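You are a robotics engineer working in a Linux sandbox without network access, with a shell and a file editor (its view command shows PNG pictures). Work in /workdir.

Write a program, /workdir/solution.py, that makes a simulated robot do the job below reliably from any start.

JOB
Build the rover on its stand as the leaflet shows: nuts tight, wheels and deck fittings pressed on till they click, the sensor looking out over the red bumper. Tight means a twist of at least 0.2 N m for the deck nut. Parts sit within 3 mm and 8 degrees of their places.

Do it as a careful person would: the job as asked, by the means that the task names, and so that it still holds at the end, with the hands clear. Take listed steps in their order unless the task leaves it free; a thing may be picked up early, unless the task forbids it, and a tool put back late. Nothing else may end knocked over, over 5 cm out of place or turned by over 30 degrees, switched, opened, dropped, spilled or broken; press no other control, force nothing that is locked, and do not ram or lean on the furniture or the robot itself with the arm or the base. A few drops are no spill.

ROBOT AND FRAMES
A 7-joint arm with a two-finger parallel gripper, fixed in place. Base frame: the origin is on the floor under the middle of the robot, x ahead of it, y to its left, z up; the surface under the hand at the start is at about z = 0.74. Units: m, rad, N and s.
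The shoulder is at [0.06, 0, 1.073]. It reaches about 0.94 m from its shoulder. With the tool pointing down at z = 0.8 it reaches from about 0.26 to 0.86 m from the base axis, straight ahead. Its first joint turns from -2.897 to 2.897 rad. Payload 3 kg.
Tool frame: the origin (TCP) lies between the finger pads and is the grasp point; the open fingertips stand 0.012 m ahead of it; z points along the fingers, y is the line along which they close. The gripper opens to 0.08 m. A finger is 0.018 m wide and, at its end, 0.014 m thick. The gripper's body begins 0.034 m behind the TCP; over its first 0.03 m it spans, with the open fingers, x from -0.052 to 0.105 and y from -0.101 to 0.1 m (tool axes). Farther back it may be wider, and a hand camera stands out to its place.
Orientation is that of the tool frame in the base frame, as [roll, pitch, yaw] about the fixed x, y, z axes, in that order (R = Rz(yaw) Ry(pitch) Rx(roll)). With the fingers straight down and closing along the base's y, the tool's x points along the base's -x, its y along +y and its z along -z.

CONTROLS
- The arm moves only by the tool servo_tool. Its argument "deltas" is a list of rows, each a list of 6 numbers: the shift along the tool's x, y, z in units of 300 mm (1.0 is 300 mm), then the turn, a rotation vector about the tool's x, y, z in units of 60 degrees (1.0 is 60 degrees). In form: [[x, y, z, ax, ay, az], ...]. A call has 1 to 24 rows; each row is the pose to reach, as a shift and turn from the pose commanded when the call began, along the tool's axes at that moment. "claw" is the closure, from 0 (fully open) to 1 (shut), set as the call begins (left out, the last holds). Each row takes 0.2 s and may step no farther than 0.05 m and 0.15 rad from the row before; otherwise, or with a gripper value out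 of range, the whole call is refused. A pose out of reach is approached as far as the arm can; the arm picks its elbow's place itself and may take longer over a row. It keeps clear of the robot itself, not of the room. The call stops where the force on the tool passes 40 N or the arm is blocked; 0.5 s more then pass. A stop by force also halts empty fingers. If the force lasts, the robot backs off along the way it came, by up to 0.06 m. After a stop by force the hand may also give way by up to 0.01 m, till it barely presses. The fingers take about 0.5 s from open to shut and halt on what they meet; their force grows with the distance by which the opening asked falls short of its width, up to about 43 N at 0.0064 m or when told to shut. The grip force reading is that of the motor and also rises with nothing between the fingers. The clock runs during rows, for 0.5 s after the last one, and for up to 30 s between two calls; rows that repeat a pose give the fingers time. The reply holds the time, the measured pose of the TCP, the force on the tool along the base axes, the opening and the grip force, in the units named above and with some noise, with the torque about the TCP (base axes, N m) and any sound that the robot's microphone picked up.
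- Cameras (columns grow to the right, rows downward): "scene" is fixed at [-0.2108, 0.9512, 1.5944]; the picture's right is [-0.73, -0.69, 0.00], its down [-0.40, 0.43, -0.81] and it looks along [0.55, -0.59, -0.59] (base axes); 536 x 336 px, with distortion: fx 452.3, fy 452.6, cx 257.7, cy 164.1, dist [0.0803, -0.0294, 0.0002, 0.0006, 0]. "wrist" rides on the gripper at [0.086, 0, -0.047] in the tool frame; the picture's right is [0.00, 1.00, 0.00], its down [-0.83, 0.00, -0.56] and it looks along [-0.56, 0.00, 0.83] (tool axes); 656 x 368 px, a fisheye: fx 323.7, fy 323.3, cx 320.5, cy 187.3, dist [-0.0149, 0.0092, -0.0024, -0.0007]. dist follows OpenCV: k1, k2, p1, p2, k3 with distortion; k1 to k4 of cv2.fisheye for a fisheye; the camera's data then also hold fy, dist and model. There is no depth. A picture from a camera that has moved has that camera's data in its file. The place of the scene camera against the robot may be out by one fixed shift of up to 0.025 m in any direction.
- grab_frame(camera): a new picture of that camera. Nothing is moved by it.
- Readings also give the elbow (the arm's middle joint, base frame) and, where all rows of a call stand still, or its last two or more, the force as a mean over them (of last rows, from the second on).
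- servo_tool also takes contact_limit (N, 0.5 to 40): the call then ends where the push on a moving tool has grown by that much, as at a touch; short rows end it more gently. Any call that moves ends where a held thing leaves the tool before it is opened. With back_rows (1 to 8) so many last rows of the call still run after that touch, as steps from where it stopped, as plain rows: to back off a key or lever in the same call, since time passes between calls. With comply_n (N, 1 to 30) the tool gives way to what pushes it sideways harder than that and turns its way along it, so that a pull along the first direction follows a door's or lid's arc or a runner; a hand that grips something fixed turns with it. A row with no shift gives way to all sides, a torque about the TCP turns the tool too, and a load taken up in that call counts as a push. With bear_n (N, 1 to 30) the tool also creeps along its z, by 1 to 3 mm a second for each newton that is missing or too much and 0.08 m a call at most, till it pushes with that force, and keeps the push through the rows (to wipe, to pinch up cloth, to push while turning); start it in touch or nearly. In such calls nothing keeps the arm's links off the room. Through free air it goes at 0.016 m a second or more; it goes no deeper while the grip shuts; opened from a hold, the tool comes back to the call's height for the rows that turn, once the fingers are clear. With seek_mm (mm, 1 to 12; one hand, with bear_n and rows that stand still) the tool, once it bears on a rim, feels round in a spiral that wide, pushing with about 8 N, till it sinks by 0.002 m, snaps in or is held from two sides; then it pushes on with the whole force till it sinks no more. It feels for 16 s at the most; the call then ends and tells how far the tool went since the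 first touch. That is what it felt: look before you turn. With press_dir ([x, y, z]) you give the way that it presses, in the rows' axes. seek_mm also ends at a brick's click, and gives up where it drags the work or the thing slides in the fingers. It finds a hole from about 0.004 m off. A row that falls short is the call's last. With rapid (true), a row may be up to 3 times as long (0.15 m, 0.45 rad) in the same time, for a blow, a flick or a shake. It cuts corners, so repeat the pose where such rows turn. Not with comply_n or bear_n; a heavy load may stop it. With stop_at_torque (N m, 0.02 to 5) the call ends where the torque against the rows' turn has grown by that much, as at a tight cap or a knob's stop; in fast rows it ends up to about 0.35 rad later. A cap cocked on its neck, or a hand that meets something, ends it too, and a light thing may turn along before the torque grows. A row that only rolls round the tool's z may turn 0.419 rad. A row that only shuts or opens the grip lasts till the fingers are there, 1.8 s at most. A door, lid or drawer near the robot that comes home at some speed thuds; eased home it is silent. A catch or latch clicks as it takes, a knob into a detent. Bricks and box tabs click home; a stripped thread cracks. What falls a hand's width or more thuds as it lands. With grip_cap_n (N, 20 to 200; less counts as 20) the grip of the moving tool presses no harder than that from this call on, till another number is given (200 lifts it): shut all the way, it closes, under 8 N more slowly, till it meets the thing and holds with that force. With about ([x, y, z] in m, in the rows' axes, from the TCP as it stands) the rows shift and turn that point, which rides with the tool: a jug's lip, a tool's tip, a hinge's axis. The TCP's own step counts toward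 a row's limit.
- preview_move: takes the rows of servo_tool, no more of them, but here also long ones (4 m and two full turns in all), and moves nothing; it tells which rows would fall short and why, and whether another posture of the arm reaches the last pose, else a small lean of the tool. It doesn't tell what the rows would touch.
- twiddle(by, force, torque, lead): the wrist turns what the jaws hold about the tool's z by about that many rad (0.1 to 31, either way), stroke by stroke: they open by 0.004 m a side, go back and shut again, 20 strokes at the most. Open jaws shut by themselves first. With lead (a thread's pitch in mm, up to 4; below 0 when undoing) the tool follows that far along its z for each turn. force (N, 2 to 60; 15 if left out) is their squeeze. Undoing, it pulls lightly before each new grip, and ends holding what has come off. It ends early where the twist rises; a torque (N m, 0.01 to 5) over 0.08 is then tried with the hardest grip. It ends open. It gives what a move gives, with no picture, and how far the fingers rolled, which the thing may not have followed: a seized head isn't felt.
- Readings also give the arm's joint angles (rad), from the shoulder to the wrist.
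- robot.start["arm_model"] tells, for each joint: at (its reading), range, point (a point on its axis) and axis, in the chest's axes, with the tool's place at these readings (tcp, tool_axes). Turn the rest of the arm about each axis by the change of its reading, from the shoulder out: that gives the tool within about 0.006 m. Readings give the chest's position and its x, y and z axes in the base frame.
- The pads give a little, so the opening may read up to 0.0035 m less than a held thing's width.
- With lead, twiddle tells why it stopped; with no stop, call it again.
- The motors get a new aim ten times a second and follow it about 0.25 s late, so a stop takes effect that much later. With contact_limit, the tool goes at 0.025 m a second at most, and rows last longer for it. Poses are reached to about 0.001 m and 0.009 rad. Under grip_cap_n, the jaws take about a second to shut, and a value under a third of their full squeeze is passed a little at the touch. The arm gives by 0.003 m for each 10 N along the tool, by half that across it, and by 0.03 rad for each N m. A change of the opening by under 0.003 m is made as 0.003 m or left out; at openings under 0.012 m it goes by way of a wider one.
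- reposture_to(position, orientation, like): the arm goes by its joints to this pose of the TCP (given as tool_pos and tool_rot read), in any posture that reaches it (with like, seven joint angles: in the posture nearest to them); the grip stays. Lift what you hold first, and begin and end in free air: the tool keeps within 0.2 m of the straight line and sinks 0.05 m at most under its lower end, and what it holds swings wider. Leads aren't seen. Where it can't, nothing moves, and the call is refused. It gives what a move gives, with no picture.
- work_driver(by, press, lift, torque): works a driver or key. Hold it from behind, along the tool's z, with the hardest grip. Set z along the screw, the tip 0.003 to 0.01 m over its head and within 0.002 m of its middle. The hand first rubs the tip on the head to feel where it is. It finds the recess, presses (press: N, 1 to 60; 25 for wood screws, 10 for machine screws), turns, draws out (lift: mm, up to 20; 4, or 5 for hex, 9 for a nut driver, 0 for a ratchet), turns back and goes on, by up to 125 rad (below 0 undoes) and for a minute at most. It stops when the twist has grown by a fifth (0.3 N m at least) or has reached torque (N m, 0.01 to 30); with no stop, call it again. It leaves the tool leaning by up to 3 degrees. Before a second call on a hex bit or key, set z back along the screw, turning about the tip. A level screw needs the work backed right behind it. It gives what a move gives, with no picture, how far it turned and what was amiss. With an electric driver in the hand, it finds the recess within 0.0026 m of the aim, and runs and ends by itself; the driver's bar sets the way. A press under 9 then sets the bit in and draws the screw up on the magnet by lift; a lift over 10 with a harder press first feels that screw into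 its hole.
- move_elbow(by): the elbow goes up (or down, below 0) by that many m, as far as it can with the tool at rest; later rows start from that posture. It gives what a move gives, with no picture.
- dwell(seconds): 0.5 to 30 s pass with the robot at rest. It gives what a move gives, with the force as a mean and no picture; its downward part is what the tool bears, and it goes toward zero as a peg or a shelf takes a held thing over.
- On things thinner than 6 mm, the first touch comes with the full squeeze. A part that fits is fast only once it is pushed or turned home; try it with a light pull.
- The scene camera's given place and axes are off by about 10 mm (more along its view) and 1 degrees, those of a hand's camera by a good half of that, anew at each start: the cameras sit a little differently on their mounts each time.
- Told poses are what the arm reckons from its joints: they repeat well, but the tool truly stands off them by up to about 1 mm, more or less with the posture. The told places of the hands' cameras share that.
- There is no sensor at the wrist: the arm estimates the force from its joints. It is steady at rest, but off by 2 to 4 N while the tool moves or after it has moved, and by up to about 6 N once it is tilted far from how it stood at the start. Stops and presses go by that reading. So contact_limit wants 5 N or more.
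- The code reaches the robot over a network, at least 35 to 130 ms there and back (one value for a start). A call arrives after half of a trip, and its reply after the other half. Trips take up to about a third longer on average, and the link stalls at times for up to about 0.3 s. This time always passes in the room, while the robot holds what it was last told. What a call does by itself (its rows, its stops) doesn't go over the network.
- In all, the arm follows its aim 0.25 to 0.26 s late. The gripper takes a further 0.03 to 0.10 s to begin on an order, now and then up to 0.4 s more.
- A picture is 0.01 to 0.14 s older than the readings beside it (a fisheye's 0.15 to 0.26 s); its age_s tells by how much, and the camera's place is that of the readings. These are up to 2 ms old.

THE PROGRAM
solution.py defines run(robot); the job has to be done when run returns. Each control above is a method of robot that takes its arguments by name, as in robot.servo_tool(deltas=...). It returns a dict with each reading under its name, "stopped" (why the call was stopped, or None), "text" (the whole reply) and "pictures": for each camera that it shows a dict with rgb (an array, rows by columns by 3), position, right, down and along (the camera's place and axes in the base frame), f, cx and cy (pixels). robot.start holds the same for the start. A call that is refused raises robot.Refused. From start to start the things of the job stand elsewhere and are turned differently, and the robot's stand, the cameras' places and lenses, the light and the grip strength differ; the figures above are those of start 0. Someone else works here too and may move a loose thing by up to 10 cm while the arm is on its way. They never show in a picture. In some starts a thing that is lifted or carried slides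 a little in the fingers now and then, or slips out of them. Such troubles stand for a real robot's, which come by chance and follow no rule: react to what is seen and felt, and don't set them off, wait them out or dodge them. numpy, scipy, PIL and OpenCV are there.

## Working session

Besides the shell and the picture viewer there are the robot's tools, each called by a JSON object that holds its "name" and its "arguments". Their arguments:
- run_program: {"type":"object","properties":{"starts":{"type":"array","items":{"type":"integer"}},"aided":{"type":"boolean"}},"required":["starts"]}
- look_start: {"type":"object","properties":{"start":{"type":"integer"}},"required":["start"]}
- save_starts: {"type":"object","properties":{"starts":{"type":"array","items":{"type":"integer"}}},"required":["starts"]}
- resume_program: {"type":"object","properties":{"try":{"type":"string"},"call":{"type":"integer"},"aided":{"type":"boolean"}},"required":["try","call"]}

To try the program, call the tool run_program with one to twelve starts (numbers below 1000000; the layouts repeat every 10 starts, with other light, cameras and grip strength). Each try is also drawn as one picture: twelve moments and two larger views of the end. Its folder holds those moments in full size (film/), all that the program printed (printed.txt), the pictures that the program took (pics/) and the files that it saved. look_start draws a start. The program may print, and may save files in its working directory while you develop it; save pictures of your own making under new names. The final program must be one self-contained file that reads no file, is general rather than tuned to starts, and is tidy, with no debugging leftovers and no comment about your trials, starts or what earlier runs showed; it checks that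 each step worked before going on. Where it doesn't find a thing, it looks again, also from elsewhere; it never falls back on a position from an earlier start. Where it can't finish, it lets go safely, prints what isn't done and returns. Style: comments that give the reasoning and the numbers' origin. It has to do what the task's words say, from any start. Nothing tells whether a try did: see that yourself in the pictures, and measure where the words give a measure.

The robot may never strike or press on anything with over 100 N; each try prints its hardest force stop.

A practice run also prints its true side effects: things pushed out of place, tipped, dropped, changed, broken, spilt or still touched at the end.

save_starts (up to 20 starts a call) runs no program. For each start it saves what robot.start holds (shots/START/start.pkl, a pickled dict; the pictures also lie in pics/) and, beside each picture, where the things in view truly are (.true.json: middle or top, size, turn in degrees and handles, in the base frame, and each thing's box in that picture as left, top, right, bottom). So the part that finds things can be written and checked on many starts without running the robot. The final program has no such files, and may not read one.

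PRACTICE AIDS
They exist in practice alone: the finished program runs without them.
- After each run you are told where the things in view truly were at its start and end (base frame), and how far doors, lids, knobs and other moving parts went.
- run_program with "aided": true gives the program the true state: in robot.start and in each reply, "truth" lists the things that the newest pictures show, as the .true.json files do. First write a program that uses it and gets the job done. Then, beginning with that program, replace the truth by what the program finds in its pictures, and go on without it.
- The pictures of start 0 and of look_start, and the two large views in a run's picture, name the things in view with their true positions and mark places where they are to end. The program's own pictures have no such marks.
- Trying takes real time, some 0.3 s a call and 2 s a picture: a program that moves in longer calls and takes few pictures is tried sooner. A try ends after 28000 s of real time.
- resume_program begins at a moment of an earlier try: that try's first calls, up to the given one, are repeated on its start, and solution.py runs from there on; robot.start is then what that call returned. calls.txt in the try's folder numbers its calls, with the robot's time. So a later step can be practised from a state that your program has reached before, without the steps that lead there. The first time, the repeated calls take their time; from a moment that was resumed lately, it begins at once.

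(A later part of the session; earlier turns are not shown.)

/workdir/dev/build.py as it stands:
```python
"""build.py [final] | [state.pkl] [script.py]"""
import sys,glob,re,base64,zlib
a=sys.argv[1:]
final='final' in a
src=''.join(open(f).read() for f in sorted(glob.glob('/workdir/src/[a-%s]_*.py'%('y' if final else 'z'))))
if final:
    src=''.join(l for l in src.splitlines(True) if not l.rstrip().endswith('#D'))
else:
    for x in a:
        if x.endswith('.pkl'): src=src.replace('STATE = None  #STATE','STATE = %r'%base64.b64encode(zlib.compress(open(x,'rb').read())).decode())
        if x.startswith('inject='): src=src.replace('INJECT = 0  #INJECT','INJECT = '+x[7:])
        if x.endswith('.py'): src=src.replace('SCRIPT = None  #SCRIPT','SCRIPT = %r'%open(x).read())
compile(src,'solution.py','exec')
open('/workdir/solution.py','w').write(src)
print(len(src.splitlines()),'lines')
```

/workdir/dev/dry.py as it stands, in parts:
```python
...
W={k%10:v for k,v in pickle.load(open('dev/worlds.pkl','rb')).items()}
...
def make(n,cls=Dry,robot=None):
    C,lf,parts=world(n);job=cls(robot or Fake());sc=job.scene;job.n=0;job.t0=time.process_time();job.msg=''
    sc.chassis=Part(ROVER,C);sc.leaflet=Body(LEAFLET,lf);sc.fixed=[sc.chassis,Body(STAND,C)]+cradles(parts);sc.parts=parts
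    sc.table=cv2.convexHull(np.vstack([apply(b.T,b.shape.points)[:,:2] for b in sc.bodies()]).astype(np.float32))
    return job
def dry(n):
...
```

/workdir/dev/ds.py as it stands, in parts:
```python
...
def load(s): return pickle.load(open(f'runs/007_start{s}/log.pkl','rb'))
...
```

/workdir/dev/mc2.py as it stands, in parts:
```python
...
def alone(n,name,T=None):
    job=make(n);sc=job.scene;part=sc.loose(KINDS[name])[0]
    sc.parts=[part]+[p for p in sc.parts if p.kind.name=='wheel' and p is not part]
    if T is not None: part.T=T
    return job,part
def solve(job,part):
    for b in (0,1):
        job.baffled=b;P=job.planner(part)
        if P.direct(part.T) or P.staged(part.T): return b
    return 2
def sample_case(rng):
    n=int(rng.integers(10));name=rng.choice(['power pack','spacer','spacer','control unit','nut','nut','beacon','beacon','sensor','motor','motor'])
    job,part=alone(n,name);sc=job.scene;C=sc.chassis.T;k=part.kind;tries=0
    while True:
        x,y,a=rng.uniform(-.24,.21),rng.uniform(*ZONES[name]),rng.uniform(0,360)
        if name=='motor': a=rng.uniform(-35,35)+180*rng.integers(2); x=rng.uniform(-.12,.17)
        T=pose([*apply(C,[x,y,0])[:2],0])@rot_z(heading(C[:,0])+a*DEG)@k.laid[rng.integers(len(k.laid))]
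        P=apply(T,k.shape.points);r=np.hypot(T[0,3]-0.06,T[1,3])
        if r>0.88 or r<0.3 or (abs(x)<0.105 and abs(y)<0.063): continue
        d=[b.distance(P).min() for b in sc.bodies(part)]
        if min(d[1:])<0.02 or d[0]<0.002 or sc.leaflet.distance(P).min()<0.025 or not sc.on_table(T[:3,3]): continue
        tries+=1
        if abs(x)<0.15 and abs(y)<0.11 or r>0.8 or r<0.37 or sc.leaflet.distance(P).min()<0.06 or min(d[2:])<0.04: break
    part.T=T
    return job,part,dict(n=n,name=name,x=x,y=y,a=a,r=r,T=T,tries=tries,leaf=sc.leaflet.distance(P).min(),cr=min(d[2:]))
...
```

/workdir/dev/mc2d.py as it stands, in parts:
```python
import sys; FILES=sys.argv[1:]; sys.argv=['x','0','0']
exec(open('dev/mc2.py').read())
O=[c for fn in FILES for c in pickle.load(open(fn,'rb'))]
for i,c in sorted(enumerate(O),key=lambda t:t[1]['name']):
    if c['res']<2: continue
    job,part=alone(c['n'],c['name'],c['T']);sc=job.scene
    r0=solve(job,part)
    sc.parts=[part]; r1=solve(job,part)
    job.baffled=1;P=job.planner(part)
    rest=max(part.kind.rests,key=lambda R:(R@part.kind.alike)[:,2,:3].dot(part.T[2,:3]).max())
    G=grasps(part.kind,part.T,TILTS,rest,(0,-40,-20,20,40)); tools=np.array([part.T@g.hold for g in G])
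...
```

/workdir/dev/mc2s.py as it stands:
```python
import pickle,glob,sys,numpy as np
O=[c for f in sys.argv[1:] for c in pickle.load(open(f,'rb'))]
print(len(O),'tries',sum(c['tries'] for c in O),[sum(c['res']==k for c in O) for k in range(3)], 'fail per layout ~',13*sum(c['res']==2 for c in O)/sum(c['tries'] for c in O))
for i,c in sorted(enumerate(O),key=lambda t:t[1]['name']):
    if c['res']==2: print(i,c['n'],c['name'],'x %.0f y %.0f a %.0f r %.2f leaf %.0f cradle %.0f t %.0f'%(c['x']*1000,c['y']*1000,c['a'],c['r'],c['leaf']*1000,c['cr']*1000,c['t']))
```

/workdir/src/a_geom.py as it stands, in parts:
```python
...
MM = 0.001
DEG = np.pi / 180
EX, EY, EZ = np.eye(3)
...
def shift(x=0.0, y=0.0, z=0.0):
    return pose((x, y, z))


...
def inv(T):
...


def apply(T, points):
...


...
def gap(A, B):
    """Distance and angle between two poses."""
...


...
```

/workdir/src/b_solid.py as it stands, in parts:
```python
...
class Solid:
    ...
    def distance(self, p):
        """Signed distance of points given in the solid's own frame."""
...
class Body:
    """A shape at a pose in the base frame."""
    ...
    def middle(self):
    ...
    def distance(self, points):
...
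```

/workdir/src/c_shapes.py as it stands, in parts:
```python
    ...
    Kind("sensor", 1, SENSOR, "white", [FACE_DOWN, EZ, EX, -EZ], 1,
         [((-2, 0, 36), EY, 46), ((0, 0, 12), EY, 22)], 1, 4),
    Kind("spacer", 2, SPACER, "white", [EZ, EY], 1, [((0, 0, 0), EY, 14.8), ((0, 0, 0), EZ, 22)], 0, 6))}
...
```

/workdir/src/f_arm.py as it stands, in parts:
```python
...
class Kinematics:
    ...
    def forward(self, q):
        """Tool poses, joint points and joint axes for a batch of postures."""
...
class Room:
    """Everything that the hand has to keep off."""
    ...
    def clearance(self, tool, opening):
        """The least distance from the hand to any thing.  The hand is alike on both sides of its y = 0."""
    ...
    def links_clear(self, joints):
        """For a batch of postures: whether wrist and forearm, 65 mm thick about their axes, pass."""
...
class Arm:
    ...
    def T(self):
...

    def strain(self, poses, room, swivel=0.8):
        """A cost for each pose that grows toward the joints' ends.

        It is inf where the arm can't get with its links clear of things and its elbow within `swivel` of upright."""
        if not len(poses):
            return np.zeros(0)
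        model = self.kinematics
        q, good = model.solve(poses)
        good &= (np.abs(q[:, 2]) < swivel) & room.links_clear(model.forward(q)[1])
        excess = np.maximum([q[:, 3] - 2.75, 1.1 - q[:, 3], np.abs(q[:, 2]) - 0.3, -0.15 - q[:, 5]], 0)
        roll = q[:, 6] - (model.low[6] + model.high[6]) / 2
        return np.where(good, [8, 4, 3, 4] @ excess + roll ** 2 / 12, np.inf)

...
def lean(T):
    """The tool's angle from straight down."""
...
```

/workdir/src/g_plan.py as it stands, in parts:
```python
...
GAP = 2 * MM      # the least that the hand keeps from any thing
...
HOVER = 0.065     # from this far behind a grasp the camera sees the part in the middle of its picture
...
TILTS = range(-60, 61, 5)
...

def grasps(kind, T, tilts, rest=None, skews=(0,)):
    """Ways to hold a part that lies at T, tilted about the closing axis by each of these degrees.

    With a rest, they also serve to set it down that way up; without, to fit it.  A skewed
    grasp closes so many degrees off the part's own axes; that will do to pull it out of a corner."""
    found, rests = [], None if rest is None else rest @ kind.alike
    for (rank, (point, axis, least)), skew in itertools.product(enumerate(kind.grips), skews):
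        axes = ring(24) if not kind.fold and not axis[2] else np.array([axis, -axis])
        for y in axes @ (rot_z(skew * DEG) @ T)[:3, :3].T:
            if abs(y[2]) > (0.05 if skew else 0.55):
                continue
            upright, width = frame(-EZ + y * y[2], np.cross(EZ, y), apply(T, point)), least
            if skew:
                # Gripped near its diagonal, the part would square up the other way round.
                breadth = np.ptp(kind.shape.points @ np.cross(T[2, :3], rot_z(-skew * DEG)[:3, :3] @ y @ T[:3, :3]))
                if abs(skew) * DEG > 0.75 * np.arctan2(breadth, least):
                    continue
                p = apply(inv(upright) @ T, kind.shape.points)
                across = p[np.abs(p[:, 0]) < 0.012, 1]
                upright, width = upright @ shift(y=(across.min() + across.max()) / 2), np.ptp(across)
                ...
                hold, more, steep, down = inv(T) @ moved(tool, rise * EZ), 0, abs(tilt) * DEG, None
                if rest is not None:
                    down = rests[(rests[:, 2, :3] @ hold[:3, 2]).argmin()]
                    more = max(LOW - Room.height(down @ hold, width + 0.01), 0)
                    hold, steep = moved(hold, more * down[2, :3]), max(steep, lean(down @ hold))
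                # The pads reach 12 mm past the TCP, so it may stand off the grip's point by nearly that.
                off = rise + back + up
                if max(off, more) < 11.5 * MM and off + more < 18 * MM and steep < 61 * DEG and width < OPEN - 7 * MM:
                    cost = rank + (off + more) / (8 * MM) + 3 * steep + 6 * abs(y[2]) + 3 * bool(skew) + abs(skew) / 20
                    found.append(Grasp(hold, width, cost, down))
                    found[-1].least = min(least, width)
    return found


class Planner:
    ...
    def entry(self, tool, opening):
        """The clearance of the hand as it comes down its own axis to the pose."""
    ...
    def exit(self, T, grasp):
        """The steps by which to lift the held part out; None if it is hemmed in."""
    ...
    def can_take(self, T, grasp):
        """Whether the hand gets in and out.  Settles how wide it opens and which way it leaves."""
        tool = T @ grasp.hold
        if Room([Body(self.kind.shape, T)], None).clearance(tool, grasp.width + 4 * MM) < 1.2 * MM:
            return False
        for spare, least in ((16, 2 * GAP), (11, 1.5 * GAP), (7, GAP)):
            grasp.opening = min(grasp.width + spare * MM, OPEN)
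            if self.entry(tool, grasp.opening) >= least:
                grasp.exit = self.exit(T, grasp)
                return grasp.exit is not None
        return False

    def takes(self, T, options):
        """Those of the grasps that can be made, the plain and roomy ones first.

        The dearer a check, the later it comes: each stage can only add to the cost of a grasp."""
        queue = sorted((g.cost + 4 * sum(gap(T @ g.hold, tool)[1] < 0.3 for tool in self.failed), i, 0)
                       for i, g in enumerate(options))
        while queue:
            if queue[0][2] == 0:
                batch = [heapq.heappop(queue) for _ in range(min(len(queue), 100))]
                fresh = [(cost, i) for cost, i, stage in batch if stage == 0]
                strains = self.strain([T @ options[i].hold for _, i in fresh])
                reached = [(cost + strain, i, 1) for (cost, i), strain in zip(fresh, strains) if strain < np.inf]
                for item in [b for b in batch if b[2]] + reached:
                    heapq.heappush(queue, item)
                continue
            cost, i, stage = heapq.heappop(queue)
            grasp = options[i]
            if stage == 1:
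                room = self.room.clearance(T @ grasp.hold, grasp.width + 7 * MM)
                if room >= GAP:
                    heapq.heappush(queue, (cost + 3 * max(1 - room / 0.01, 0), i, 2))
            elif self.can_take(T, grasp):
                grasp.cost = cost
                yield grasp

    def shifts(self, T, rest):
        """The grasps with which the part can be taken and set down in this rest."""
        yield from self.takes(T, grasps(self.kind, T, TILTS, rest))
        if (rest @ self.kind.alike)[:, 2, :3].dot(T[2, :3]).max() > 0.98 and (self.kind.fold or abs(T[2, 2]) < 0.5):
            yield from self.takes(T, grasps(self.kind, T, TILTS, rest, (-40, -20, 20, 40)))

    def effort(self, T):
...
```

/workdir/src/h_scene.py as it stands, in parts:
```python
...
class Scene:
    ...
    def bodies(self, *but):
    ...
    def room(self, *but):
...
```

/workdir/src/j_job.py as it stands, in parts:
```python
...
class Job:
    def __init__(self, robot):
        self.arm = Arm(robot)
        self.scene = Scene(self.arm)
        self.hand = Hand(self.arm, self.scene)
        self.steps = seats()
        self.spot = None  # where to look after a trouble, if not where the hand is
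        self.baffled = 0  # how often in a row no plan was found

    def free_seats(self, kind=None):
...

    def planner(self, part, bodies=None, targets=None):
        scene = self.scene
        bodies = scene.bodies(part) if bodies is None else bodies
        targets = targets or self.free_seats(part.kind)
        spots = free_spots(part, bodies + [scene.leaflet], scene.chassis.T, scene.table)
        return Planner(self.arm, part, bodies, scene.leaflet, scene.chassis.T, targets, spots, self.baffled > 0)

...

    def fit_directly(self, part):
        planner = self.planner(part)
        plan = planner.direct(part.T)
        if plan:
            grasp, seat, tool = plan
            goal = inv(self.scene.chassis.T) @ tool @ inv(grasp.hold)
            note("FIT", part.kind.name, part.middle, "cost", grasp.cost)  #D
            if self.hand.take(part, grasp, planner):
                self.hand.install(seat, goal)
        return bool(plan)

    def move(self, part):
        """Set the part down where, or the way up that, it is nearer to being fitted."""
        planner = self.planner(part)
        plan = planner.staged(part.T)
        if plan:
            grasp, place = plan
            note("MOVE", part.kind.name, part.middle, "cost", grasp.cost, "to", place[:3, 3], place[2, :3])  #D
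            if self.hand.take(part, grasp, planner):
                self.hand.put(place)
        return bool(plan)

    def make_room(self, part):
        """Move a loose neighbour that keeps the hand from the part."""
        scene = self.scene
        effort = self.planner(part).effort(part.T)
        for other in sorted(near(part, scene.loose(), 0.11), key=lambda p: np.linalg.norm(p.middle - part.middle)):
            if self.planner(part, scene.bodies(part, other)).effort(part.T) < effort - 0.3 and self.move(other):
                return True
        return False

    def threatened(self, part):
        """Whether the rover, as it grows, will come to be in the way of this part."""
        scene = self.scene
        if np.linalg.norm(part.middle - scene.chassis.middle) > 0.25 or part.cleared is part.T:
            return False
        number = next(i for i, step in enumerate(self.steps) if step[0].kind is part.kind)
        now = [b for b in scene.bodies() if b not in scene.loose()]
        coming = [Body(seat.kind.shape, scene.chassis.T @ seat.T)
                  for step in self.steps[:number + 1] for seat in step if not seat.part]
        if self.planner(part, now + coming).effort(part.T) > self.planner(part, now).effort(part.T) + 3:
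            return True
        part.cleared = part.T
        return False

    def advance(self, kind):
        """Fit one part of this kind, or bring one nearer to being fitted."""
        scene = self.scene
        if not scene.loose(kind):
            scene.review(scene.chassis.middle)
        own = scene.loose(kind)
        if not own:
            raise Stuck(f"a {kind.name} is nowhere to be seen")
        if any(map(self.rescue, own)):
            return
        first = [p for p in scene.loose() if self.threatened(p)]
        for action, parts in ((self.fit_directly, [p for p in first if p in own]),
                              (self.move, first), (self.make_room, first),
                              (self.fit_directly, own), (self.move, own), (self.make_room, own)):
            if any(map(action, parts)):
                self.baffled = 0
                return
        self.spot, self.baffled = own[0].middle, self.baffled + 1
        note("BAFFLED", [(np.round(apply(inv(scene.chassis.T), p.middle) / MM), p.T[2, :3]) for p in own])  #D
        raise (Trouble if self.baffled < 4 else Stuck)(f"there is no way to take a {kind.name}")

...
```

```bash
cd /workdir; export OMP_NUM_THREADS=1; cat > dev/t66.py <<'E'
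import sys; sys.argv=['x']
exec(open('dev/dry.py').read())
for n,xy in ((246,(5,66)),(251,(49,-65)),(222,(130,3)),(227,(-110,-9)),(227,(-145,-16))):
    job=make(n);sc=job.scene;C=sc.chassis.T
    part=min(sc.parts,key=lambda p:np.linalg.norm(apply(inv(C),p.middle)[:2]*1000-xy)); sc.parts=[part]
    job.baffled=1;P=job.planner(part)
    rest=max(part.kind.rests,key=lambda R:(R@part.kind.alike)[:,2,:3].dot(part.T[2,:3]).max())
    G=grasps(part.kind,part.T,TILTS,rest,(0,-40,-20,20,40) if abs(part.T[2,2])<0.5 else (0,)); tools=np.array([part.T@g.hold for g in G])
    q,ok=job.arm.kinematics.solve(tools); s=job.arm.strain(tools,P.room,1.5)<np.inf; s2=P.strain(tools)<np.inf
    cl=np.array([P.room.clearance(t,g.width+7*MM)>=GAP for t,g,o in zip(tools,G,ok)])
    print(n,part.kind.name,'grasps',len(G),'clear',cl.sum(),'clear&ik',(cl&ok).sum(),'&links',(cl&s).sum(),'&hover',(cl&s2).sum(),'take',sum(P.can_take(part.T,g) for g,a,b in zip(G,s2,cl) if a and b))
    I=np.flatnonzero(cl)
    for i in I[::max(1,len(I)//14)]:
        g=G[i];t=inv(C)@tools[i]
        print('   z',t[:3,2].round(2),'x',t[:3,0].round(2),'w %.0f'%(g.width*1000),'ik',ok[i],s[i],s2[i],'q',q[i].round(2),'self %.1f'%(Room([Body(part.shape,part.T)],None).clearance(tools[i],g.width+4*MM)*1000),'entry %.1f'%(P.entry(tools[i],g.width+7*MM)*1000),'exit',P.exit(part.T,g) is not None)
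print(job.arm.kinematics.low,job.arm.kinematics.high)
E
timeout 550 python3 dev/t66.py
```

```text
246 beacon grasps 1084 clear 16 clear&ik 16 &links 16 &hover 16 take 0
   z [-0.06 -0.5  -0.87] x [ 0.1   0.86 -0.5 ] w 24 ik True True True q [ 0.23  0.68  0.47  2.12  0.52  0.48 -2.1 ] self 0.9 entry 6.5 exit True
   z [-0.06 -0.5  -0.87] x [ 0.1   0.86 -0.5 ] w 24 ik True True True q [ 0.23  0.68  0.47  2.12  0.52  0.48 -2.1 ] self 1.0 entry 9.2 exit True
   z [-0.06 -0.5  -0.87] x [ 0.1   0.86 -0.5 ] w 24 ik True True True q [ 0.23  0.68  0.47  2.12  0.52  0.48 -2.1 ] self 0.9 entry 6.5 exit True
   z [-0.06 -0.5  -0.87] x [ 0.1   0.86 -0.5 ] w 24 ik True True True q [ 0.23  0.68  0.47  2.12  0.52  0.48 -2.1 ] self 0.9 entry 6.4 exit True
   z [-0.05 -0.42 -0.91] x [ 0.11  0.9  -0.42] w 24 ik True True True q [ 0.31  0.65  0.42  2.14  0.45  0.44 -2.01] self 0.9 entry 3.0 exit True
   z [-0.05 -0.42 -0.91] x [ 0.11  0.9  -0.42] w 24 ik True True True q [ 0.3   0.65  0.41  2.14  0.45  0.45 -2.01] self 1.0 entry 5.3 exit True
   z [-0.05 -0.42 -0.91] x [ 0.11  0.9  -0.42] w 24 ik True True True q [ 0.31  0.65  0.42  2.14  0.45  0.44 -2.01] self 0.9 entry 3.0 exit True
   z [-0.05 -0.42 -0.91] x [ 0.11  0.9  -0.42] w 24 ik True True True q [ 0.31  0.65  0.42  2.14  0.45  0.44 -2.01] self 1.0 entry 2.9 exit True
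   z [-0.05 -0.42 -0.91] x [-0.11 -0.9   0.42] w 24 ik True True True q [0.31 0.65 0.41 2.14 0.45 0.44 1.13] self 0.9 entry 3.0 exit True
   z [-0.05 -0.42 -0.91] x [-0.11 -0.9   0.42] w 24 ik True True True q [0.3  0.65 0.41 2.14 0.45 0.45 1.13] self 1.0 entry 5.3 exit True
   z [-0.05 -0.42 -0.91] x [-0.11 -0.9   0.42] w 24 ik True True True q [0.31 0.65 0.41 2.14 0.45 0.44 1.13] self 0.9 entry 3.0 exit True
   z [-0.05 -0.42 -0.91] x [-0.11 -0.9   0.42] w 24 ik True True True q [0.31 0.65 0.42 2.14 0.45 0.44 1.13] self 1.0 entry 2.9 exit True
   z [-0.06 -0.5  -0.87] x [-0.1  -0.86  0.5 ] w 24 ik True True True q [0.23 0.68 0.47 2.12 0.52 0.48 1.04] self 0.9 entry 6.5 exit True
   z [-0.06 -0.5  -0.87] x [-0.1  -0.86  0.5 ] w 24 ik True True True q [0.23 0.68 0.47 2.12 0.52 0.48 1.04] self 1.0 entry 9.2 exit True
   z [-0.06 -0.5  -0.87] x [-0.1  -0.86  0.5 ] w 24 ik True True True q [0.23 0.68 0.47 2.12 0.52 0.48 1.04] self 0.9 entry 6.5 exit True
   z [-0.06 -0.5  -0.87] x [-0.1  -0.86  0.5 ] w 24 ik True True True q [0.23 0.68 0.47 2.12 0.52 0.48 1.04] self 0.9 entry 6.4 exit True
251 beacon grasps 1084 clear 44 clear&ik 36 &links 36 &hover 36 take 27
   z [-0.4   0.58 -0.71] x [-0.4   0.58  0.71] w 24 ik False False False q [ 1.35  0.98 -0.84  2.57  0.05 -0.5  -2.07] self 2.0 entry 4.5 exit False
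   z [-0.43  0.63 -0.64] x [-0.36  0.53  0.77] w 24 ik False False False q [ 1.47  1.1  -0.87  2.57  0.2  -0.5  -2.03] self 2.0 entry 3.9 exit False
   z [-0.47  0.67 -0.57] x [-0.33  0.47  0.82] w 24 ik False False False q [ 1.62  1.28 -0.91  2.58  0.23 -0.5  -1.83] self 2.0 entry 6.8 exit False
   z [-0.11  0.41 -0.91] x [-0.23  0.88  0.42] w 26 ik True True True q [ 1.03  0.67 -0.73  2.52 -0.39 -0.17 -1.74] self 1.7 entry 4.5 exit True
   z [-0.13  0.48 -0.87] x [-0.22  0.84  0.5 ] w 26 ik True True True q [ 1.18  0.78 -0.85  2.52 -0.41 -0.24 -1.63] self 1.6 entry 7.1 exit True
   z [-0.13  0.48 -0.87] x [-0.22  0.84  0.5 ] w 26 ik True True True q [ 1.18  0.78 -0.85  2.52 -0.41 -0.24 -1.63] self 1.6 entry 6.9 exit True
   z [-0.14  0.56 -0.82] x [-0.21  0.79  0.57] w 26 ik True True True q [ 1.31  0.89 -0.94  2.54 -0.39 -0.3  -1.53] self 1.5 entry 10.4 exit True
   z [-0.16  0.62 -0.77] x [-0.19  0.74  0.64] w 26 ik True True True q [ 1.44  1.02 -1.01  2.55 -0.39 -0.34 -1.4 ] self 1.6 entry 16.6 exit True
   z [-0.18  0.68 -0.71] x [-0.18  0.68  0.71] w 26 ik True True True q [ 1.54  1.14 -1.05  2.56 -0.36 -0.36 -1.31] self 1.0 entry 15.4 exit True
   z [-0.18  0.68 -0.71] x [-0.18  0.68  0.71] w 26 ik True True True q [ 1.54  1.14 -1.05  2.56 -0.36 -0.36 -1.31] self 1.1 entry 15.2 exit True
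   z [-0.19  0.74 -0.64] x [-0.16  0.62  0.77] w 26 ik True True True q [ 1.63  1.26 -1.07  2.56 -0.33 -0.36 -1.21] self 1.0 entry 16.7 exit True
   z [-0.14  0.56 -0.82] x [ 0.21 -0.79 -0.57] w 26 ik True True True q [ 1.32  0.9  -0.94  2.54 -0.39 -0.3   1.62] self 1.8 entry 12.0 exit True
   z [-0.13  0.48 -0.87] x [ 0.22 -0.84 -0.5 ] w 26 ik True True True q [ 1.18  0.78 -0.85  2.52 -0.41 -0.24  1.51] self 1.6 entry 7.1 exit True
   z [-0.13  0.48 -0.87] x [ 0.22 -0.84 -0.5 ] w 26 ik True True True q [ 1.18  0.78 -0.85  2.52 -0.41 -0.24  1.51] self 1.6 entry 6.9 exit True
   z [-0.11  0.41 -0.91] x [ 0.23 -0.88 -0.42] w 26 ik True True True q [ 1.02  0.67 -0.73  2.51 -0.39 -0.17  1.39] self 1.5 entry 3.9 exit True
222 sensor grasps 1258 clear 47 clear&ik 7 &links 7 &hover 7 take 6
   z [-0.41 -0.4  -0.82] x [ 0.58  0.57 -0.57] w 56 ik False False False q [-0.04  0.75  0.81  2.82  0.   -0.5  -1.04] self 2.0 entry 9.6 exit True
   z [-0.41 -0.4  -0.82] x [ 0.58  0.57 -0.57] w 56 ik False False False q [-0.05  0.74  0.82  2.83  0.   -0.5  -1.03] self 2.0 entry 9.5 exit True
   z [-0.36 -0.35 -0.87] x [ 0.62  0.61 -0.5 ] w 56 ik False False False q [ 0.15  0.65  0.7   2.82  0.   -0.5  -0.89] self 2.0 entry 6.2 exit True
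   z [-0.3  -0.3  -0.91] x [ 0.65  0.63 -0.42] w 56 ik False False False q [ 0.32  0.59  0.59  2.83  0.03 -0.5  -0.81] self 2.0 entry 5.5 exit True
   z [-0.24 -0.24 -0.94] x [ 0.67  0.66 -0.34] w 56 ik True True True q [ 0.43  0.54  0.55  2.82  0.13 -0.42 -0.81] self 2.0 entry 2.2 exit True
   z [-0.24 -0.24 -0.94] x [-0.67 -0.66  0.34] w 56 ik True True True q [ 0.67  0.48  0.24  2.81 -0.28 -0.42 -3.57] self 2.0 entry 4.5 exit True
   z [-0.3  -0.3  -0.91] x [-0.65 -0.63  0.42] w 56 ik False False False q [ 0.59  0.53  0.26  2.8  -0.35 -0.5  -3.57] self 2.0 entry 3.0 exit True
   z [-0.36 -0.35 -0.87] x [-0.62 -0.61  0.5 ] w 56 ik False False False q [ 0.44  0.54  0.34  2.8  -0.45 -0.5  -3.57] self 2.0 entry 9.2 exit True
   z [-0.41 -0.4  -0.82] x [-0.58 -0.57  0.57] w 56 ik False False False q [ 0.29  0.59  0.41  2.78 -0.56 -0.5  -3.57] self 2.0 entry 9.6 exit True
   z [-0.41 -0.4  -0.82] x [-0.58 -0.57  0.57] w 56 ik False False False q [ 0.29  0.58  0.42  2.78 -0.56 -0.5  -3.57] self 2.0 entry 9.5 exit True
   z [-0.46 -0.45 -0.77] x [-0.55 -0.54  0.64] w 56 ik False False False q [ 0.14  0.65  0.47  2.75 -0.7  -0.5  -3.57] self 2.0 entry 12.9 exit False
   z [-0.5  -0.5  -0.71] x [-0.5  -0.5   0.71] w 56 ik False False False q [-0.02  0.74  0.51  2.72 -0.87 -0.5  -3.57] self 2.0 entry 18.3 exit False
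   z [-0.55 -0.54 -0.64] x [-0.46 -0.45  0.77] w 56 ik False False False q [-0.15  0.87  0.54  2.66 -1.03 -0.5  -3.57] self 2.0 entry 16.5 exit False
   z [-0.55 -0.54 -0.64] x [-0.46 -0.45  0.77] w 56 ik False False False q [-0.15  0.85  0.55  2.68 -1.02 -0.5  -3.57] self 2.0 entry 14.6 exit False
   z [-0.58 -0.57 -0.57] x [-0.41 -0.4   0.82] w 56 ik False False False q [-0.28  1.    0.55  2.61 -1.21 -0.5  -3.57] self 2.0 entry 17.0 exit False
   z [-0.35 -0.74 -0.57] x [-0.25 -0.52  0.82] w 43 ik True True True q [-0.67  1.38  1.1   2.76  0.65 -0.31  0.63] self 2.0 entry 6.3 exit True
227 spacer grasps 1824 clear 93 clear&ik 0 &links 0 &hover 0 take 0
   z [ 0.45 -0.22 -0.87] x [ 0.78 -0.37  0.5 ] w 15 ik False False False q [0.72 1.3  0.25 0.75 0.   1.44 0.51] self 2.0 entry 2.9 exit False
   z [ 0.58 -0.28 -0.77] x [ 0.69 -0.33  0.64] w 15 ik False False False q [ 0.66  1.31  0.34  0.75 -0.    1.54  0.52] self 2.0 entry 6.1 exit False
   z [ 0.49 -0.09 -0.87] x [ 0.85 -0.16  0.5 ] w 15 ik False False False q [0.8  1.29 0.14 0.75 0.   1.46 0.27] self 2.1 entry 6.0 exit False
   z [ 0.56 -0.11 -0.82] x [ 0.81 -0.15  0.57] w 15 ik False False False q [ 0.78  1.28  0.16  0.75 -0.    1.53  0.28] self 2.1 entry 14.2 exit False
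   z [ 0.5   0.04 -0.87] x [0.86 0.07 0.5 ] w 15 ik False False False q [ 0.88  1.28  0.02  0.75 -0.    1.48  0.03] self 2.0 entry 7.7 exit False
   z [ 0.57  0.04 -0.82] x [0.82 0.06 0.57] w 15 ik False False False q [ 0.88  1.27  0.02  0.75 -0.    1.54  0.03] self 2.0 entry 16.6 exit False
   z [ 0.47  0.17 -0.87] x [0.82 0.29 0.5 ] w 15 ik False False False q [ 0.97  1.28 -0.11  0.75 -0.    1.47 -0.22] self 2.0 entry 5.7 exit False
   z [ 0.54  0.19 -0.82] x [0.77 0.27 0.57] w 15 ik False False False q [ 0.98  1.28 -0.13  0.75 -0.    1.53 -0.22] self 2.0 entry 10.2 exit False
   z [ 0.47  0.32 -0.82] x [0.68 0.46 0.57] w 15 ik False False False q [ 1.07  1.3  -0.26  0.75 -0.    1.49 -0.46] self 2.0 entry 3.9 exit False
   z [ 0.52 -0.25 -0.82] x [-0.74  0.35 -0.57] w 15 ik False False False q [ 0.69  1.3   0.3   0.75  0.    1.49 -2.63] self 2.0 entry 4.5 exit False
   z [ 0.42 -0.08 -0.91] x [-0.89  0.17 -0.42] w 15 ik False False False q [ 0.81  1.28  0.12  0.75  0.    1.42 -2.87] self 2.1 entry 7.9 exit False
   z [ 0.25 -0.05 -0.97] x [-0.95  0.18 -0.26] w 15 ik False False False q [ 0.85  1.29  0.06  0.75  0.01  1.3  -2.87] self 2.1 entry 2.2 exit False
   z [ 0.34  0.03 -0.94] x [-0.94 -0.07 -0.34] w 15 ik False False False q [ 0.88  1.29  0.01  0.75 -0.    1.36 -3.11] self 2.0 entry 9.6 exit False
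   z [ 0.26  0.02 -0.97] x [-0.96 -0.07 -0.26] w 15 ik False False False q [ 0.89  1.29  0.01  0.75 -0.    1.3  -3.11] self 2.0 entry 6.2 exit False
   z [ 0.4   0.14 -0.91] x [-0.85 -0.3  -0.42] w 15 ik False False False q [ 0.95  1.29 -0.09  0.75 -0.    1.42 -3.36] self 2.0 entry 5.6 exit False
   z [ 0.32  0.11 -0.94] x [-0.89 -0.31 -0.34] w 15 ik False False False q [ 0.94  1.29 -0.07  0.75 -0.01  1.36 -3.36] self 2.0 entry 3.2 exit False
227 spacer grasps 1824 clear 178 clear&ik 0 &links 0 &hover 0 take 0
   z [ 0.14 -0.1  -0.98] x [ 0.79 -0.58  0.17] w 15 ik False False False q [0.82 1.3  0.11 0.75 0.01 1.16 0.7 ] self 2.0 entry 2.0 exit False
   z [ 0.08 -0.03 -1.  ] x [ 0.93 -0.36  0.09] w 15 ik False False False q [0.87 1.31 0.04 0.75 0.   1.11 0.47] self 2.0 entry 7.2 exit False
   z [ 0.32 -0.12 -0.94] x [ 0.88 -0.34  0.34] w 15 ik False False False q [0.79 1.29 0.15 0.75 0.   1.28 0.45] self 2.0 entry 20.0 exit False
   z [ 0.26 -0.03 -0.97] x [ 0.96 -0.11  0.26] w 15 ik False False False q [ 0.86  1.29  0.06  0.75 -0.    1.24  0.21] self 2.0 entry 7.8 exit False
   z [ 0.5  -0.05 -0.87] x [ 0.86 -0.09  0.5 ] w 15 ik False False False q [ 0.82  1.28  0.11  0.75 -0.    1.42  0.21] self 2.0 entry 17.5 exit False
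   z [ 0.34  0.05 -0.94] x [0.93 0.14 0.34] w 15 ik False False False q [ 0.9   1.29 -0.01  0.75 -0.    1.31 -0.04] self 2.0 entry 18.1 exit False
   z [ 0.57  0.09 -0.82] x [0.81 0.12 0.57] w 15 ik False False False q [ 0.91  1.27 -0.02  0.75 -0.    1.49 -0.04] self 2.0 entry 2.0 exit False
   z [ 0.39  0.17 -0.91] x [0.83 0.36 0.42] w 15 ik False False False q [ 0.98  1.29 -0.12  0.75 -0.    1.36 -0.28] self 2.0 entry 20.0 exit False
   z [ 0.07  0.05 -1.  ] x [0.78 0.62 0.09] w 15 ik False False False q [ 0.92  1.31 -0.04  0.75 -0.01  1.11 -0.55] self 2.0 entry 6.7 exit False
   z [ 0.27  0.21 -0.94] x [0.73 0.59 0.34] w 15 ik False False False q [ 1.01  1.3  -0.17  0.75 -0.    1.27 -0.52] self 2.0 entry 17.0 exit False
   z [ 0.2   0.28 -0.94] x [0.56 0.76 0.34] w 15 ik False False False q [ 1.05  1.31 -0.24  0.75 -0.01  1.24 -0.76] self 2.1 entry 4.3 exit False
   z [-0. -0. -1.] x [-0.93  0.36  0.  ] w 15 ik False False False q [ 0.89  1.32  0.    0.75 -0.    1.04 -2.66] self 2.0 entry 2.7 exit False
   z [-0. -0. -1.] x [-0.99  0.11  0.  ] w 15 ik False False False q [ 0.89  1.31  0.    0.75 -0.    1.05 -2.92] self 2.0 entry 9.2 exit False
   z [ 0.08  0.04 -1.  ] x [-0.91 -0.4  -0.09] w 15 ik False False False q [ 0.91  1.31 -0.02  0.75 -0.    1.11 -3.44] self 2.0 entry 4.8 exit False
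   z [ 0.07  0.05 -1.  ] x [-0.78 -0.62 -0.09] w 15 ik False False False q [ 0.76  1.33  0.33  0.75 -0.41  1.13 -3.57] self 2.0 entry 7.5 exit False
[-2.862 -1.728 -2.862  0.105 -2.862 -0.576 -3.648] [2.862 1.728 2.862 3.037 2.862 3.124 2.077]
```

```bash
cd /workdir; python3 - <<'E'
def sub(fn,a,b,n=1):
    s=open(fn).read(); assert s.count(a)==n,(fn,a,s.count(a)); open(fn,'w').write(s.replace(a,b))
sub('src/c_shapes.py','''[((-2, 0, 36), EY, 46), ((0, 0, 12), EY, 22)], 1, 4),''','''[((-2, 0, 36), EY, 46), ((0, 0, 12), EY, 22), ((-2, 0, 23), EZ, 46)], 1, 4),''')
sub('src/g_plan.py','''.clearance(tool, grasp.width + 4 * MM) < 1.2 * MM:''','''.clearance(tool, grasp.width + 6 * MM) < 1.2 * MM:''')
sub('src/j_job.py','''        self.baffled = 0  # how often in a row no plan was found
''','''        self.bold = False  # whether plans may be bold
        self.baffled = 0  # how often in a row no plan was found
''')
sub('src/j_job.py','''targets, spots, self.baffled > 0)''','''targets, spots, self.bold)''')
sub('src/j_job.py','''        if self.planner(part, now + coming).effort(part.T) > self.planner(part, now).effort(part.T) + 3:
            return True
        part.cleared = part.T
        return False
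''','''        for self.bold in (False, True):
            effort = self.planner(part, now).effort(part.T)
            if effort < np.inf:
                if self.planner(part, now + coming).effort(part.T) > effort + 3:
                    return True
                break
        part.cleared = part.T
        return False
''')
sub('src/j_job.py','''        for action, parts in ((self.fit_directly, [p for p in first if p in own]),
                              (self.move, first), (self.make_room, first),
                              (self.fit_directly, own), (self.move, own), (self.make_room, own)):
            if any(map(action, parts)):
                self.baffled = 0
                return
''','''        for parts, self.bold in itertools.product((first, own), (False, True)):
            if any(self.fit_directly(p) for p in parts if p in own) or any(map(self.move, parts)) or \\
                    any(map(self.make_room, parts)):
                self.baffled = 0
                return
''')
E
grep -n "bold\|baffled" src/*.py dev/mc2.py
```

```text
src/g_plan.py:92:    A bold plan may swing the elbow far out and come at the part from close by."""
src/g_plan.py:94:    def __init__(self, arm, part, bodies, leaflet, chassis, targets, spots, bold):
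src/g_plan.py:98:        self.hover, self.swivel = (0.4 * HOVER, 1.5) if bold else (HOVER, 0.8)
src/j_job.py:17:        self.bold = False  # whether plans may be bold
src/j_job.py:18:        self.baffled = 0  # how often in a row no plan was found
src/j_job.py:28:        return Planner(self.arm, part, bodies, scene.leaflet, scene.chassis.T, targets, spots, self.bold)
src/j_job.py:88:        for self.bold in (False, True):
src/j_job.py:108:        for parts, self.bold in itertools.product((first, own), (False, True)):
src/j_job.py:111:                self.baffled = 0
src/j_job.py:113:        self.spot, self.baffled = own[0].middle, self.baffled + 1
src/j_job.py:115:        raise (Trouble if self.baffled < 4 else Stuck)(f"there is no way to take a {kind.name}")
src/j_job.py:132:        troubled, self.baffled = False, 0
dev/mc2.py:12:        job.baffled=b;P=job.planner(part)
```

```bash
cd /workdir; python3 - <<'E'
def sub(fn,a,b,n=1):
    s=open(fn).read(); assert s.count(a)==n,(fn,a,s.count(a)); open(fn,'w').write(s.replace(a,b))
F='src/j_job.py'
sub(F,'''        self.bold = False  # whether plans may be bold
''','')
sub(F,'def planner(self, part, bodies=None, targets=None):','def planner(self, part, bold=False, bodies=None, targets=None):')
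sub(F,'targets, spots, self.bold)','targets, spots, bold)')
sub(F,'''    def fit_directly(self, part):
        planner = self.planner(part)''','''    def fit_directly(self, part, bold):
        planner = self.planner(part, bold)''')
sub(F,'''    def move(self, part):
        """Set the part down where, or the way up that, it is nearer to being fitted."""
        planner = self.planner(part)''','''    def move(self, part, bold):
        """Set the part down where, or the way up that, it is nearer to being fitted."""
        planner = self.planner(part, bold)''')
sub(F,'def make_room(self, part):','def make_room(self, part, bold):')
sub(F,'effort = self.planner(part).effort(part.T)','effort = self.planner(part, bold).effort(part.T)')
sub(F,'''            if self.planner(part, scene.bodies(part, other)).effort(part.T) < effort - 0.3 and self.move(other):
''','''            without = self.planner(part, bold, scene.bodies(part, other))
            if without.effort(part.T) < effort - 0.3 and self.move(other, bold):
''')
sub(F,'''        for self.bold in (False, True):
            effort = self.planner(part, now).effort(part.T)
            if effort < np.inf:
                if self.planner(part, now + coming).effort(part.T) > effort + 3:
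                    return True
                break
        part.cleared''','''        for bold in (False, True):
            effort = self.planner(part, bold, now).effort(part.T)
            if effort < np.inf:
                break
        if self.planner(part, bold, now + coming).effort(part.T) > effort + 3:
            return True
        part.cleared''')
sub(F,'''        for parts, self.bold in itertools.product((first, own), (False, True)):
            if any(self.fit_directly(p) for p in parts if p in own) or any(map(self.move, parts)) or \\
                    any(map(self.make_room, parts)):
                self.baffled = 0
                return
''','''        for parts, bold in itertools.product((first, own), (False, True)):
            if any(self.fit_directly(p, bold) for p in parts if p in own) or \\
                    any(action(p, bold) for action in (self.move, self.make_room) for p in parts):
                self.baffled = 0
                return
''')
sub(F,'self.baffled < 4','self.baffled < 3')
s=open('dev/mc2.py').read()
s=s.replace('job.baffled=b;P=job.planner(part)','P=job.planner(part,bool(b))')
s=s.replace("if abs(x)<0.15 and abs(y)<0.11 or r>0.8 or r<0.37 or sc.leaflet.distance(P).min()<0.06 or min(d[2:])<0.04: break",
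"""Q=apply(inv(C),P); e=np.hypot(np.maximum(abs(Q[:,0])-0.092,0),np.maximum(abs(Q[:,1])-0.06,0)).min()
        if e<0.02: break""")
open('dev/mc2.py','w').write(s)
E
sed -i 's/job.baffled=1;P=job.planner(part)/P=job.planner(part,True)/' dev/mc2d.py dev/t66.py
export OMP_NUM_THREADS=1
(V=0 timeout 570 python3 dev/dry2.py 246 251 222 8 0 7 > v/o1.txt 2>&1 &); timeout 570 python3 dev/mc2.py 3 500; cat v/o1.txt;  python3 dev/mc2s.py v/mcb3.pkl
```

```text
246 ok takes 26 cpu 56 []
251 ok takes 26 cpu 61 []
222 ok takes 24 cpu 47 []
8 ok takes 26 cpu 47 []
0 ok takes 29 cpu 68 []
7 ok takes 29 cpu 60 []
484 tries 5203 [479, 0, 5] fail per layout ~ 0.012492792619642513
304 7 control unit x -146 y -41 a 137 r 0.82 leaf 38 cradle 245 t 1
387 7 power pack x -126 y -27 a 301 r 0.79 leaf 68 cradle 259 t 1
433 7 sensor x -140 y -40 a 319 r 0.82 leaf 57 cradle 248 t 2
54 7 spacer x -111 y -7 a 190 r 0.78 leaf 106 cradle 270 t 2
250 7 spacer x -113 y -0 a 148 r 0.78 leaf 105 cradle 265 t 2
```

```bash
cd /workdir; export OMP_NUM_THREADS=1; cat > dev/mc2e.py <<'E'
import sys; FILES=sys.argv[1:]; sys.argv=['x','0','0']
exec(open('dev/mc2.py').read())
print('chassis r',[round(float(np.hypot(W[n][0][0,3]-.06,W[n][0][1,3])),3) for n in range(10)])
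O=[c for fn in FILES for c in pickle.load(open(fn,'rb'))]
for i,c in sorted(enumerate(O),key=lambda t:t[1]['name']):
    if c['res']<2: continue
    job,part=alone(c['n'],c['name'],c['T']);sc=job.scene
    sc.parts=[part]
    if solve(job,part)<2: continue
    P=job.planner(part,True); K=job.arm.kinematics
    rest=max(part.kind.rests,key=lambda R:(R@part.kind.alike)[:,2,:3].dot(part.T[2,:3]).max())
    G=grasps(part.kind,part.T,TILTS,rest,(0,-40,-20,20,40) if part.kind.fold or abs(part.T[2,2])<0.5 else (0,)); tools=np.array([part.T@g.hold for g in G])
    cl=np.array([P.room.clearance(t,g.width+7*MM)>=GAP for t,g in zip(tools,G)])
    T=tools[cl]; q,ok=K.solve(T); R,J,_=K.forward(q); miss=np.linalg.norm(R[:,:3,3]-T[:,:3,3],axis=1)+0.3*np.array([gap(a,b)[1] for a,b in zip(R,T)])
    L=P.room.links_clear(J)
    j=np.argsort(miss)[:1][0]; jl=np.flatnonzero(L)[np.argmin(miss[L])] if L.any() else j
    print(i,c['n'],c['name'],'x %.0f y %.0f r %.2f'%(c['x']*1000,c['y']*1000,c['r']),'clear',cl.sum(),'least miss %.1f'%(miss[j]*1000),'links',L[j],'with links %.1f'%(miss[jl]*1000),'lean %.0f'%(lean(T[j])/DEG),q[j].round(2),flush=True)
E
timeout 500 python3 dev/mc2e.py v/mcb1.pkl v/mcb2.pkl v/mcb3.pkl
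```

```text
chassis r [0.434, 0.567, 0.527, 0.625, 0.567, 0.587, 0.568, 0.666, 0.625, 0.613]
861 7 beacon x -143 y -17 r 0.82 clear 120 least miss 20.8 links True with links 20.8 lean 0 [ 0.89  1.31  0.    0.75 -0.    1.05 -2.87]
1534 7 control unit x -146 y -41 r 0.82 clear 94 least miss 9.3 links True with links 9.3 lean 5 [ 0.91  1.32  0.02  0.75  0.01  0.98 -3.49]
703 7 nut x -134 y -0 r 0.80 clear 152 least miss 8.8 links True with links 8.8 lean 0 [ 0.88  1.32  0.    0.75 -0.    1.06 -3.03]
966 1 nut x -175 y 266 r 0.87 clear 383 least miss 0.1 links False with links 10.3 lean 45 [-0.02  1.39  0.1   0.96  0.02  0.02 -3.3 ]
1617 7 power pack x -126 y -27 r 0.79 clear 110 least miss 2.4 links True with links 2.4 lean 0 [ 0.91  1.31  0.    0.75 -0.    1.08 -3.21]
679 8 sensor x -238 y 325 r 0.87 clear 662 least miss 0.2 links False with links 26.2 lean 60 [ 0.61  1.54 -0.13  0.81  0.06 -0.25 -3.11]
1663 7 sensor x -140 y -40 r 0.82 clear 136 least miss 11.2 links True with links 11.2 lean 5 [ 0.94  1.32 -0.01  0.75 -0.01  0.97 -2.97]
108 7 spacer x -151 y -11 r 0.82 clear 178 least miss 9.7 links True with links 9.7 lean 5 [ 0.89  1.32  0.    0.75  0.    0.97 -3.18]
1284 7 spacer x -111 y -7 r 0.78 clear 89 least miss 22.9 links True with links 22.9 lean 10 [ 0.87  1.3   0.03  0.75  0.01  1.24 -2.96]
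1480 7 spacer x -113 y -0 r 0.78 clear 114 least miss 3.6 links True with links 3.6 lean 5 [ 0.87  1.3   0.01  0.75  0.01  1.17 -3.01]
```

```bash
cd /workdir; python3 - <<'E'
def sub(fn,a,b,n=1):
    s=open(fn).read(); assert s.count(a)==n,(fn,a,s.count(a)); open(fn,'w').write(s.replace(a,b))
F='src/f_arm.py'
sub(F,'''    def strain(self, poses, room, swivel=0.8):
        """A cost for each pose that grows toward the joints' ends.

        It is inf where the arm can't get with its links clear of things and its elbow within `swivel` of upright."""''','''    def strain(self, poses, room, bold=False):
        """A cost for each pose that grows toward the joints' ends.

        It is inf where the arm can't get with its links clear of things and, unless bold, its elbow fairly upright."""''')
sub(F,'''        q, good = model.solve(poses)
        good &= (np.abs(q[:, 2]) < swivel) &''','''        q, good = model.solve(poses, margin=0.04 if bold else 0.08)
        good &= (np.abs(q[:, 2]) < (1.5 if bold else 0.8)) &''')
F='src/g_plan.py'
sub(F,'''    A bold plan may swing the elbow far out and come at the part from close by."""''','''    A bold plan may stretch the arm, swing the elbow far out, come at the part from close by and take it off-centre."""''')
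sub(F,'''        self.hover, self.swivel = (0.4 * HOVER, 1.5) if bold else (HOVER, 0.8)''','''        self.bold, self.hover = bold, 0.4 * HOVER if bold else HOVER''')
sub(F,'self.swivel','self.bold',3)
sub(F,'def grasps(kind, T, tilts, rest=None, skews=(0,)):','def grasps(kind, T, tilts, rest=None, skews=(0,), aside=0):')
sub(F,'''    With a rest, they also serve to set it down that way up; without, to fit it.  A skewed
    grasp closes so many degrees off the part's own axes; that will do to pull it out of a corner."""''','''    With a rest, they also serve to set it down that way up; without, to fit it.  To pull the part out
    of a corner, a grasp may be skewed by so many degrees off its axes, or lie aside of its middle."""''')
sub(F,'''np.cross(EZ, y), apply(T, point)), least''','''np.cross(EZ, y), apply(T, point)) @ shift(aside), least''')
sub(F,'''                    cost = rank + (off + more) / (8 * MM) + 3 * steep + 6 * abs(y[2]) + 3 * bool(skew) + abs(skew) / 20
''','''                    cost = rank + (off + more + abs(aside)) / (8 * MM) + 3 * steep + 6 * abs(y[2])
                    cost += 3 * bool(skew) + abs(skew) / 20
''')
sub(F,'''        The dearer a check, the later it comes: each stage can only add to the cost of a grasp."""
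        queue = sorted((g.cost + 4 * sum(gap(T @ g.hold, tool)[1] < 0.3 for tool in self.failed), i, 0)
                       for i, g in enumerate(options))
''','''        The dearer a check, the later it comes: each stage can only add to the cost of a grasp."""
        failures = [sum(gap(T @ g.hold, tool)[1] < 0.3 for tool in self.failed) for g in options]
        queue = sorted((options[i].cost + 4 * n, i, 0) for i, n in enumerate(failures) if n < 2 or self.bold)
''')
sub(F,'''        yield from self.takes(T, grasps(self.kind, T, TILTS, rest))
        if (rest @ self.kind.alike)[:, 2, :3].dot(T[2, :3]).max() > 0.98 and (self.kind.fold or abs(T[2, 2]) < 0.5):
            yield from self.takes(T, grasps(self.kind, T, TILTS, rest, (-40, -20, 20, 40)))
''','''        kind = self.kind
        stays = (rest @ kind.alike)[:, 2, :3].dot(T[2, :3]).max() > 0.98
        skews = (-40, -20, 20, 40) if stays and (kind.fold or abs(T[2, 2]) < 0.5) else ()
        if self.bold:
            aside = 10 * MM if kind.fold else 5 * MM  # a round part has to touch well within the 18 mm of the pads
            ways = (TILTS, 0), (range(-15, 16, 5), aside), (range(-15, 16, 5), -aside)
            yield from self.takes(T, [g for tilts, x in ways for g in grasps(kind, T, tilts, rest, (0, *skews), x)])
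        else:
            yield from self.takes(T, grasps(kind, T, TILTS, rest))
            yield from self.takes(T, grasps(kind, T, TILTS, rest, skews))
''')
E
grep -n "def shift" -A3 src/a_geom.py; sed -i 's/job.arm.strain(tools,P.room,1.5)/job.arm.strain(tools,P.room,True)/' dev/mc2d.py dev/t66.py
export OMP_NUM_THREADS=1; timeout 500 python3 dev/mc2e.py v/mcb1.pkl v/mcb2.pkl v/mcb3.pkl; V=0 timeout 200 python3 dev/dry2.py 227 231
```

```text
39:def shift(x=0.0, y=0.0, z=0.0):
40-    return pose((x, y, z))
41-
42-
chassis r [0.434, 0.567, 0.527, 0.625, 0.567, 0.587, 0.568, 0.666, 0.625, 0.613]
861 7 beacon x -143 y -17 r 0.82 clear 120 least miss 20.8 links True with links 20.8 lean 0 [ 0.89  1.31  0.    0.75 -0.    1.05 -2.87]
966 1 nut x -175 y 266 r 0.87 clear 383 least miss 0.1 links False with links 10.3 lean 45 [-0.02  1.39  0.1   0.96  0.02  0.02 -3.3 ]
679 8 sensor x -238 y 325 r 0.87 clear 662 least miss 0.2 links False with links 26.2 lean 60 [ 0.61  1.54 -0.13  0.81  0.06 -0.25 -3.11]
227 ok takes 28 cpu 76 []
231 ok takes 29 cpu 60 []
```

```bash
cd /workdir; export OMP_NUM_THREADS=1; python3 dev/build.py final; awk 'length>120' solution.py; (S=1 timeout 560 python3 dev/sim.py 8 0.15 0.1 0.1 > v/o1.txt 2>&1 &) ; V=0 timeout 560 python3 dev/dry2.py 1 2 3 4 5 6 9; grep -a "RESULT\|##\|Trying\|Error\|Traceback" v/o1.txt
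```

```text
2254 lines
1 ok takes 30 cpu 65 []
2 ok takes 26 cpu 48 []
3 ok takes 27 cpu 52 []
4 ok takes 26 cpu 39 []
5 ok takes 26 cpu 49 []
6 ok takes 26 cpu 43 []
9 ok takes 28 cpu 54 []
  ## slid
  ## slid
  ## slid
  ## slid
  ## moved control unit
Trying again, because the control unit is not where it was.
  ## slipped beacon
Trying again, because the part slipped out.
RESULT 8 18 of 18
```

```bash
cd /workdir; export OMP_NUM_THREADS=1; cp solution.py v/cand_025.py; python3 dev/build.py; (V=0 nohup timeout 4000 python3 dev/dry2.py $(seq 300 359) > v/dry300.txt 2>&1 &); echo
```

```text
2446 lines
```

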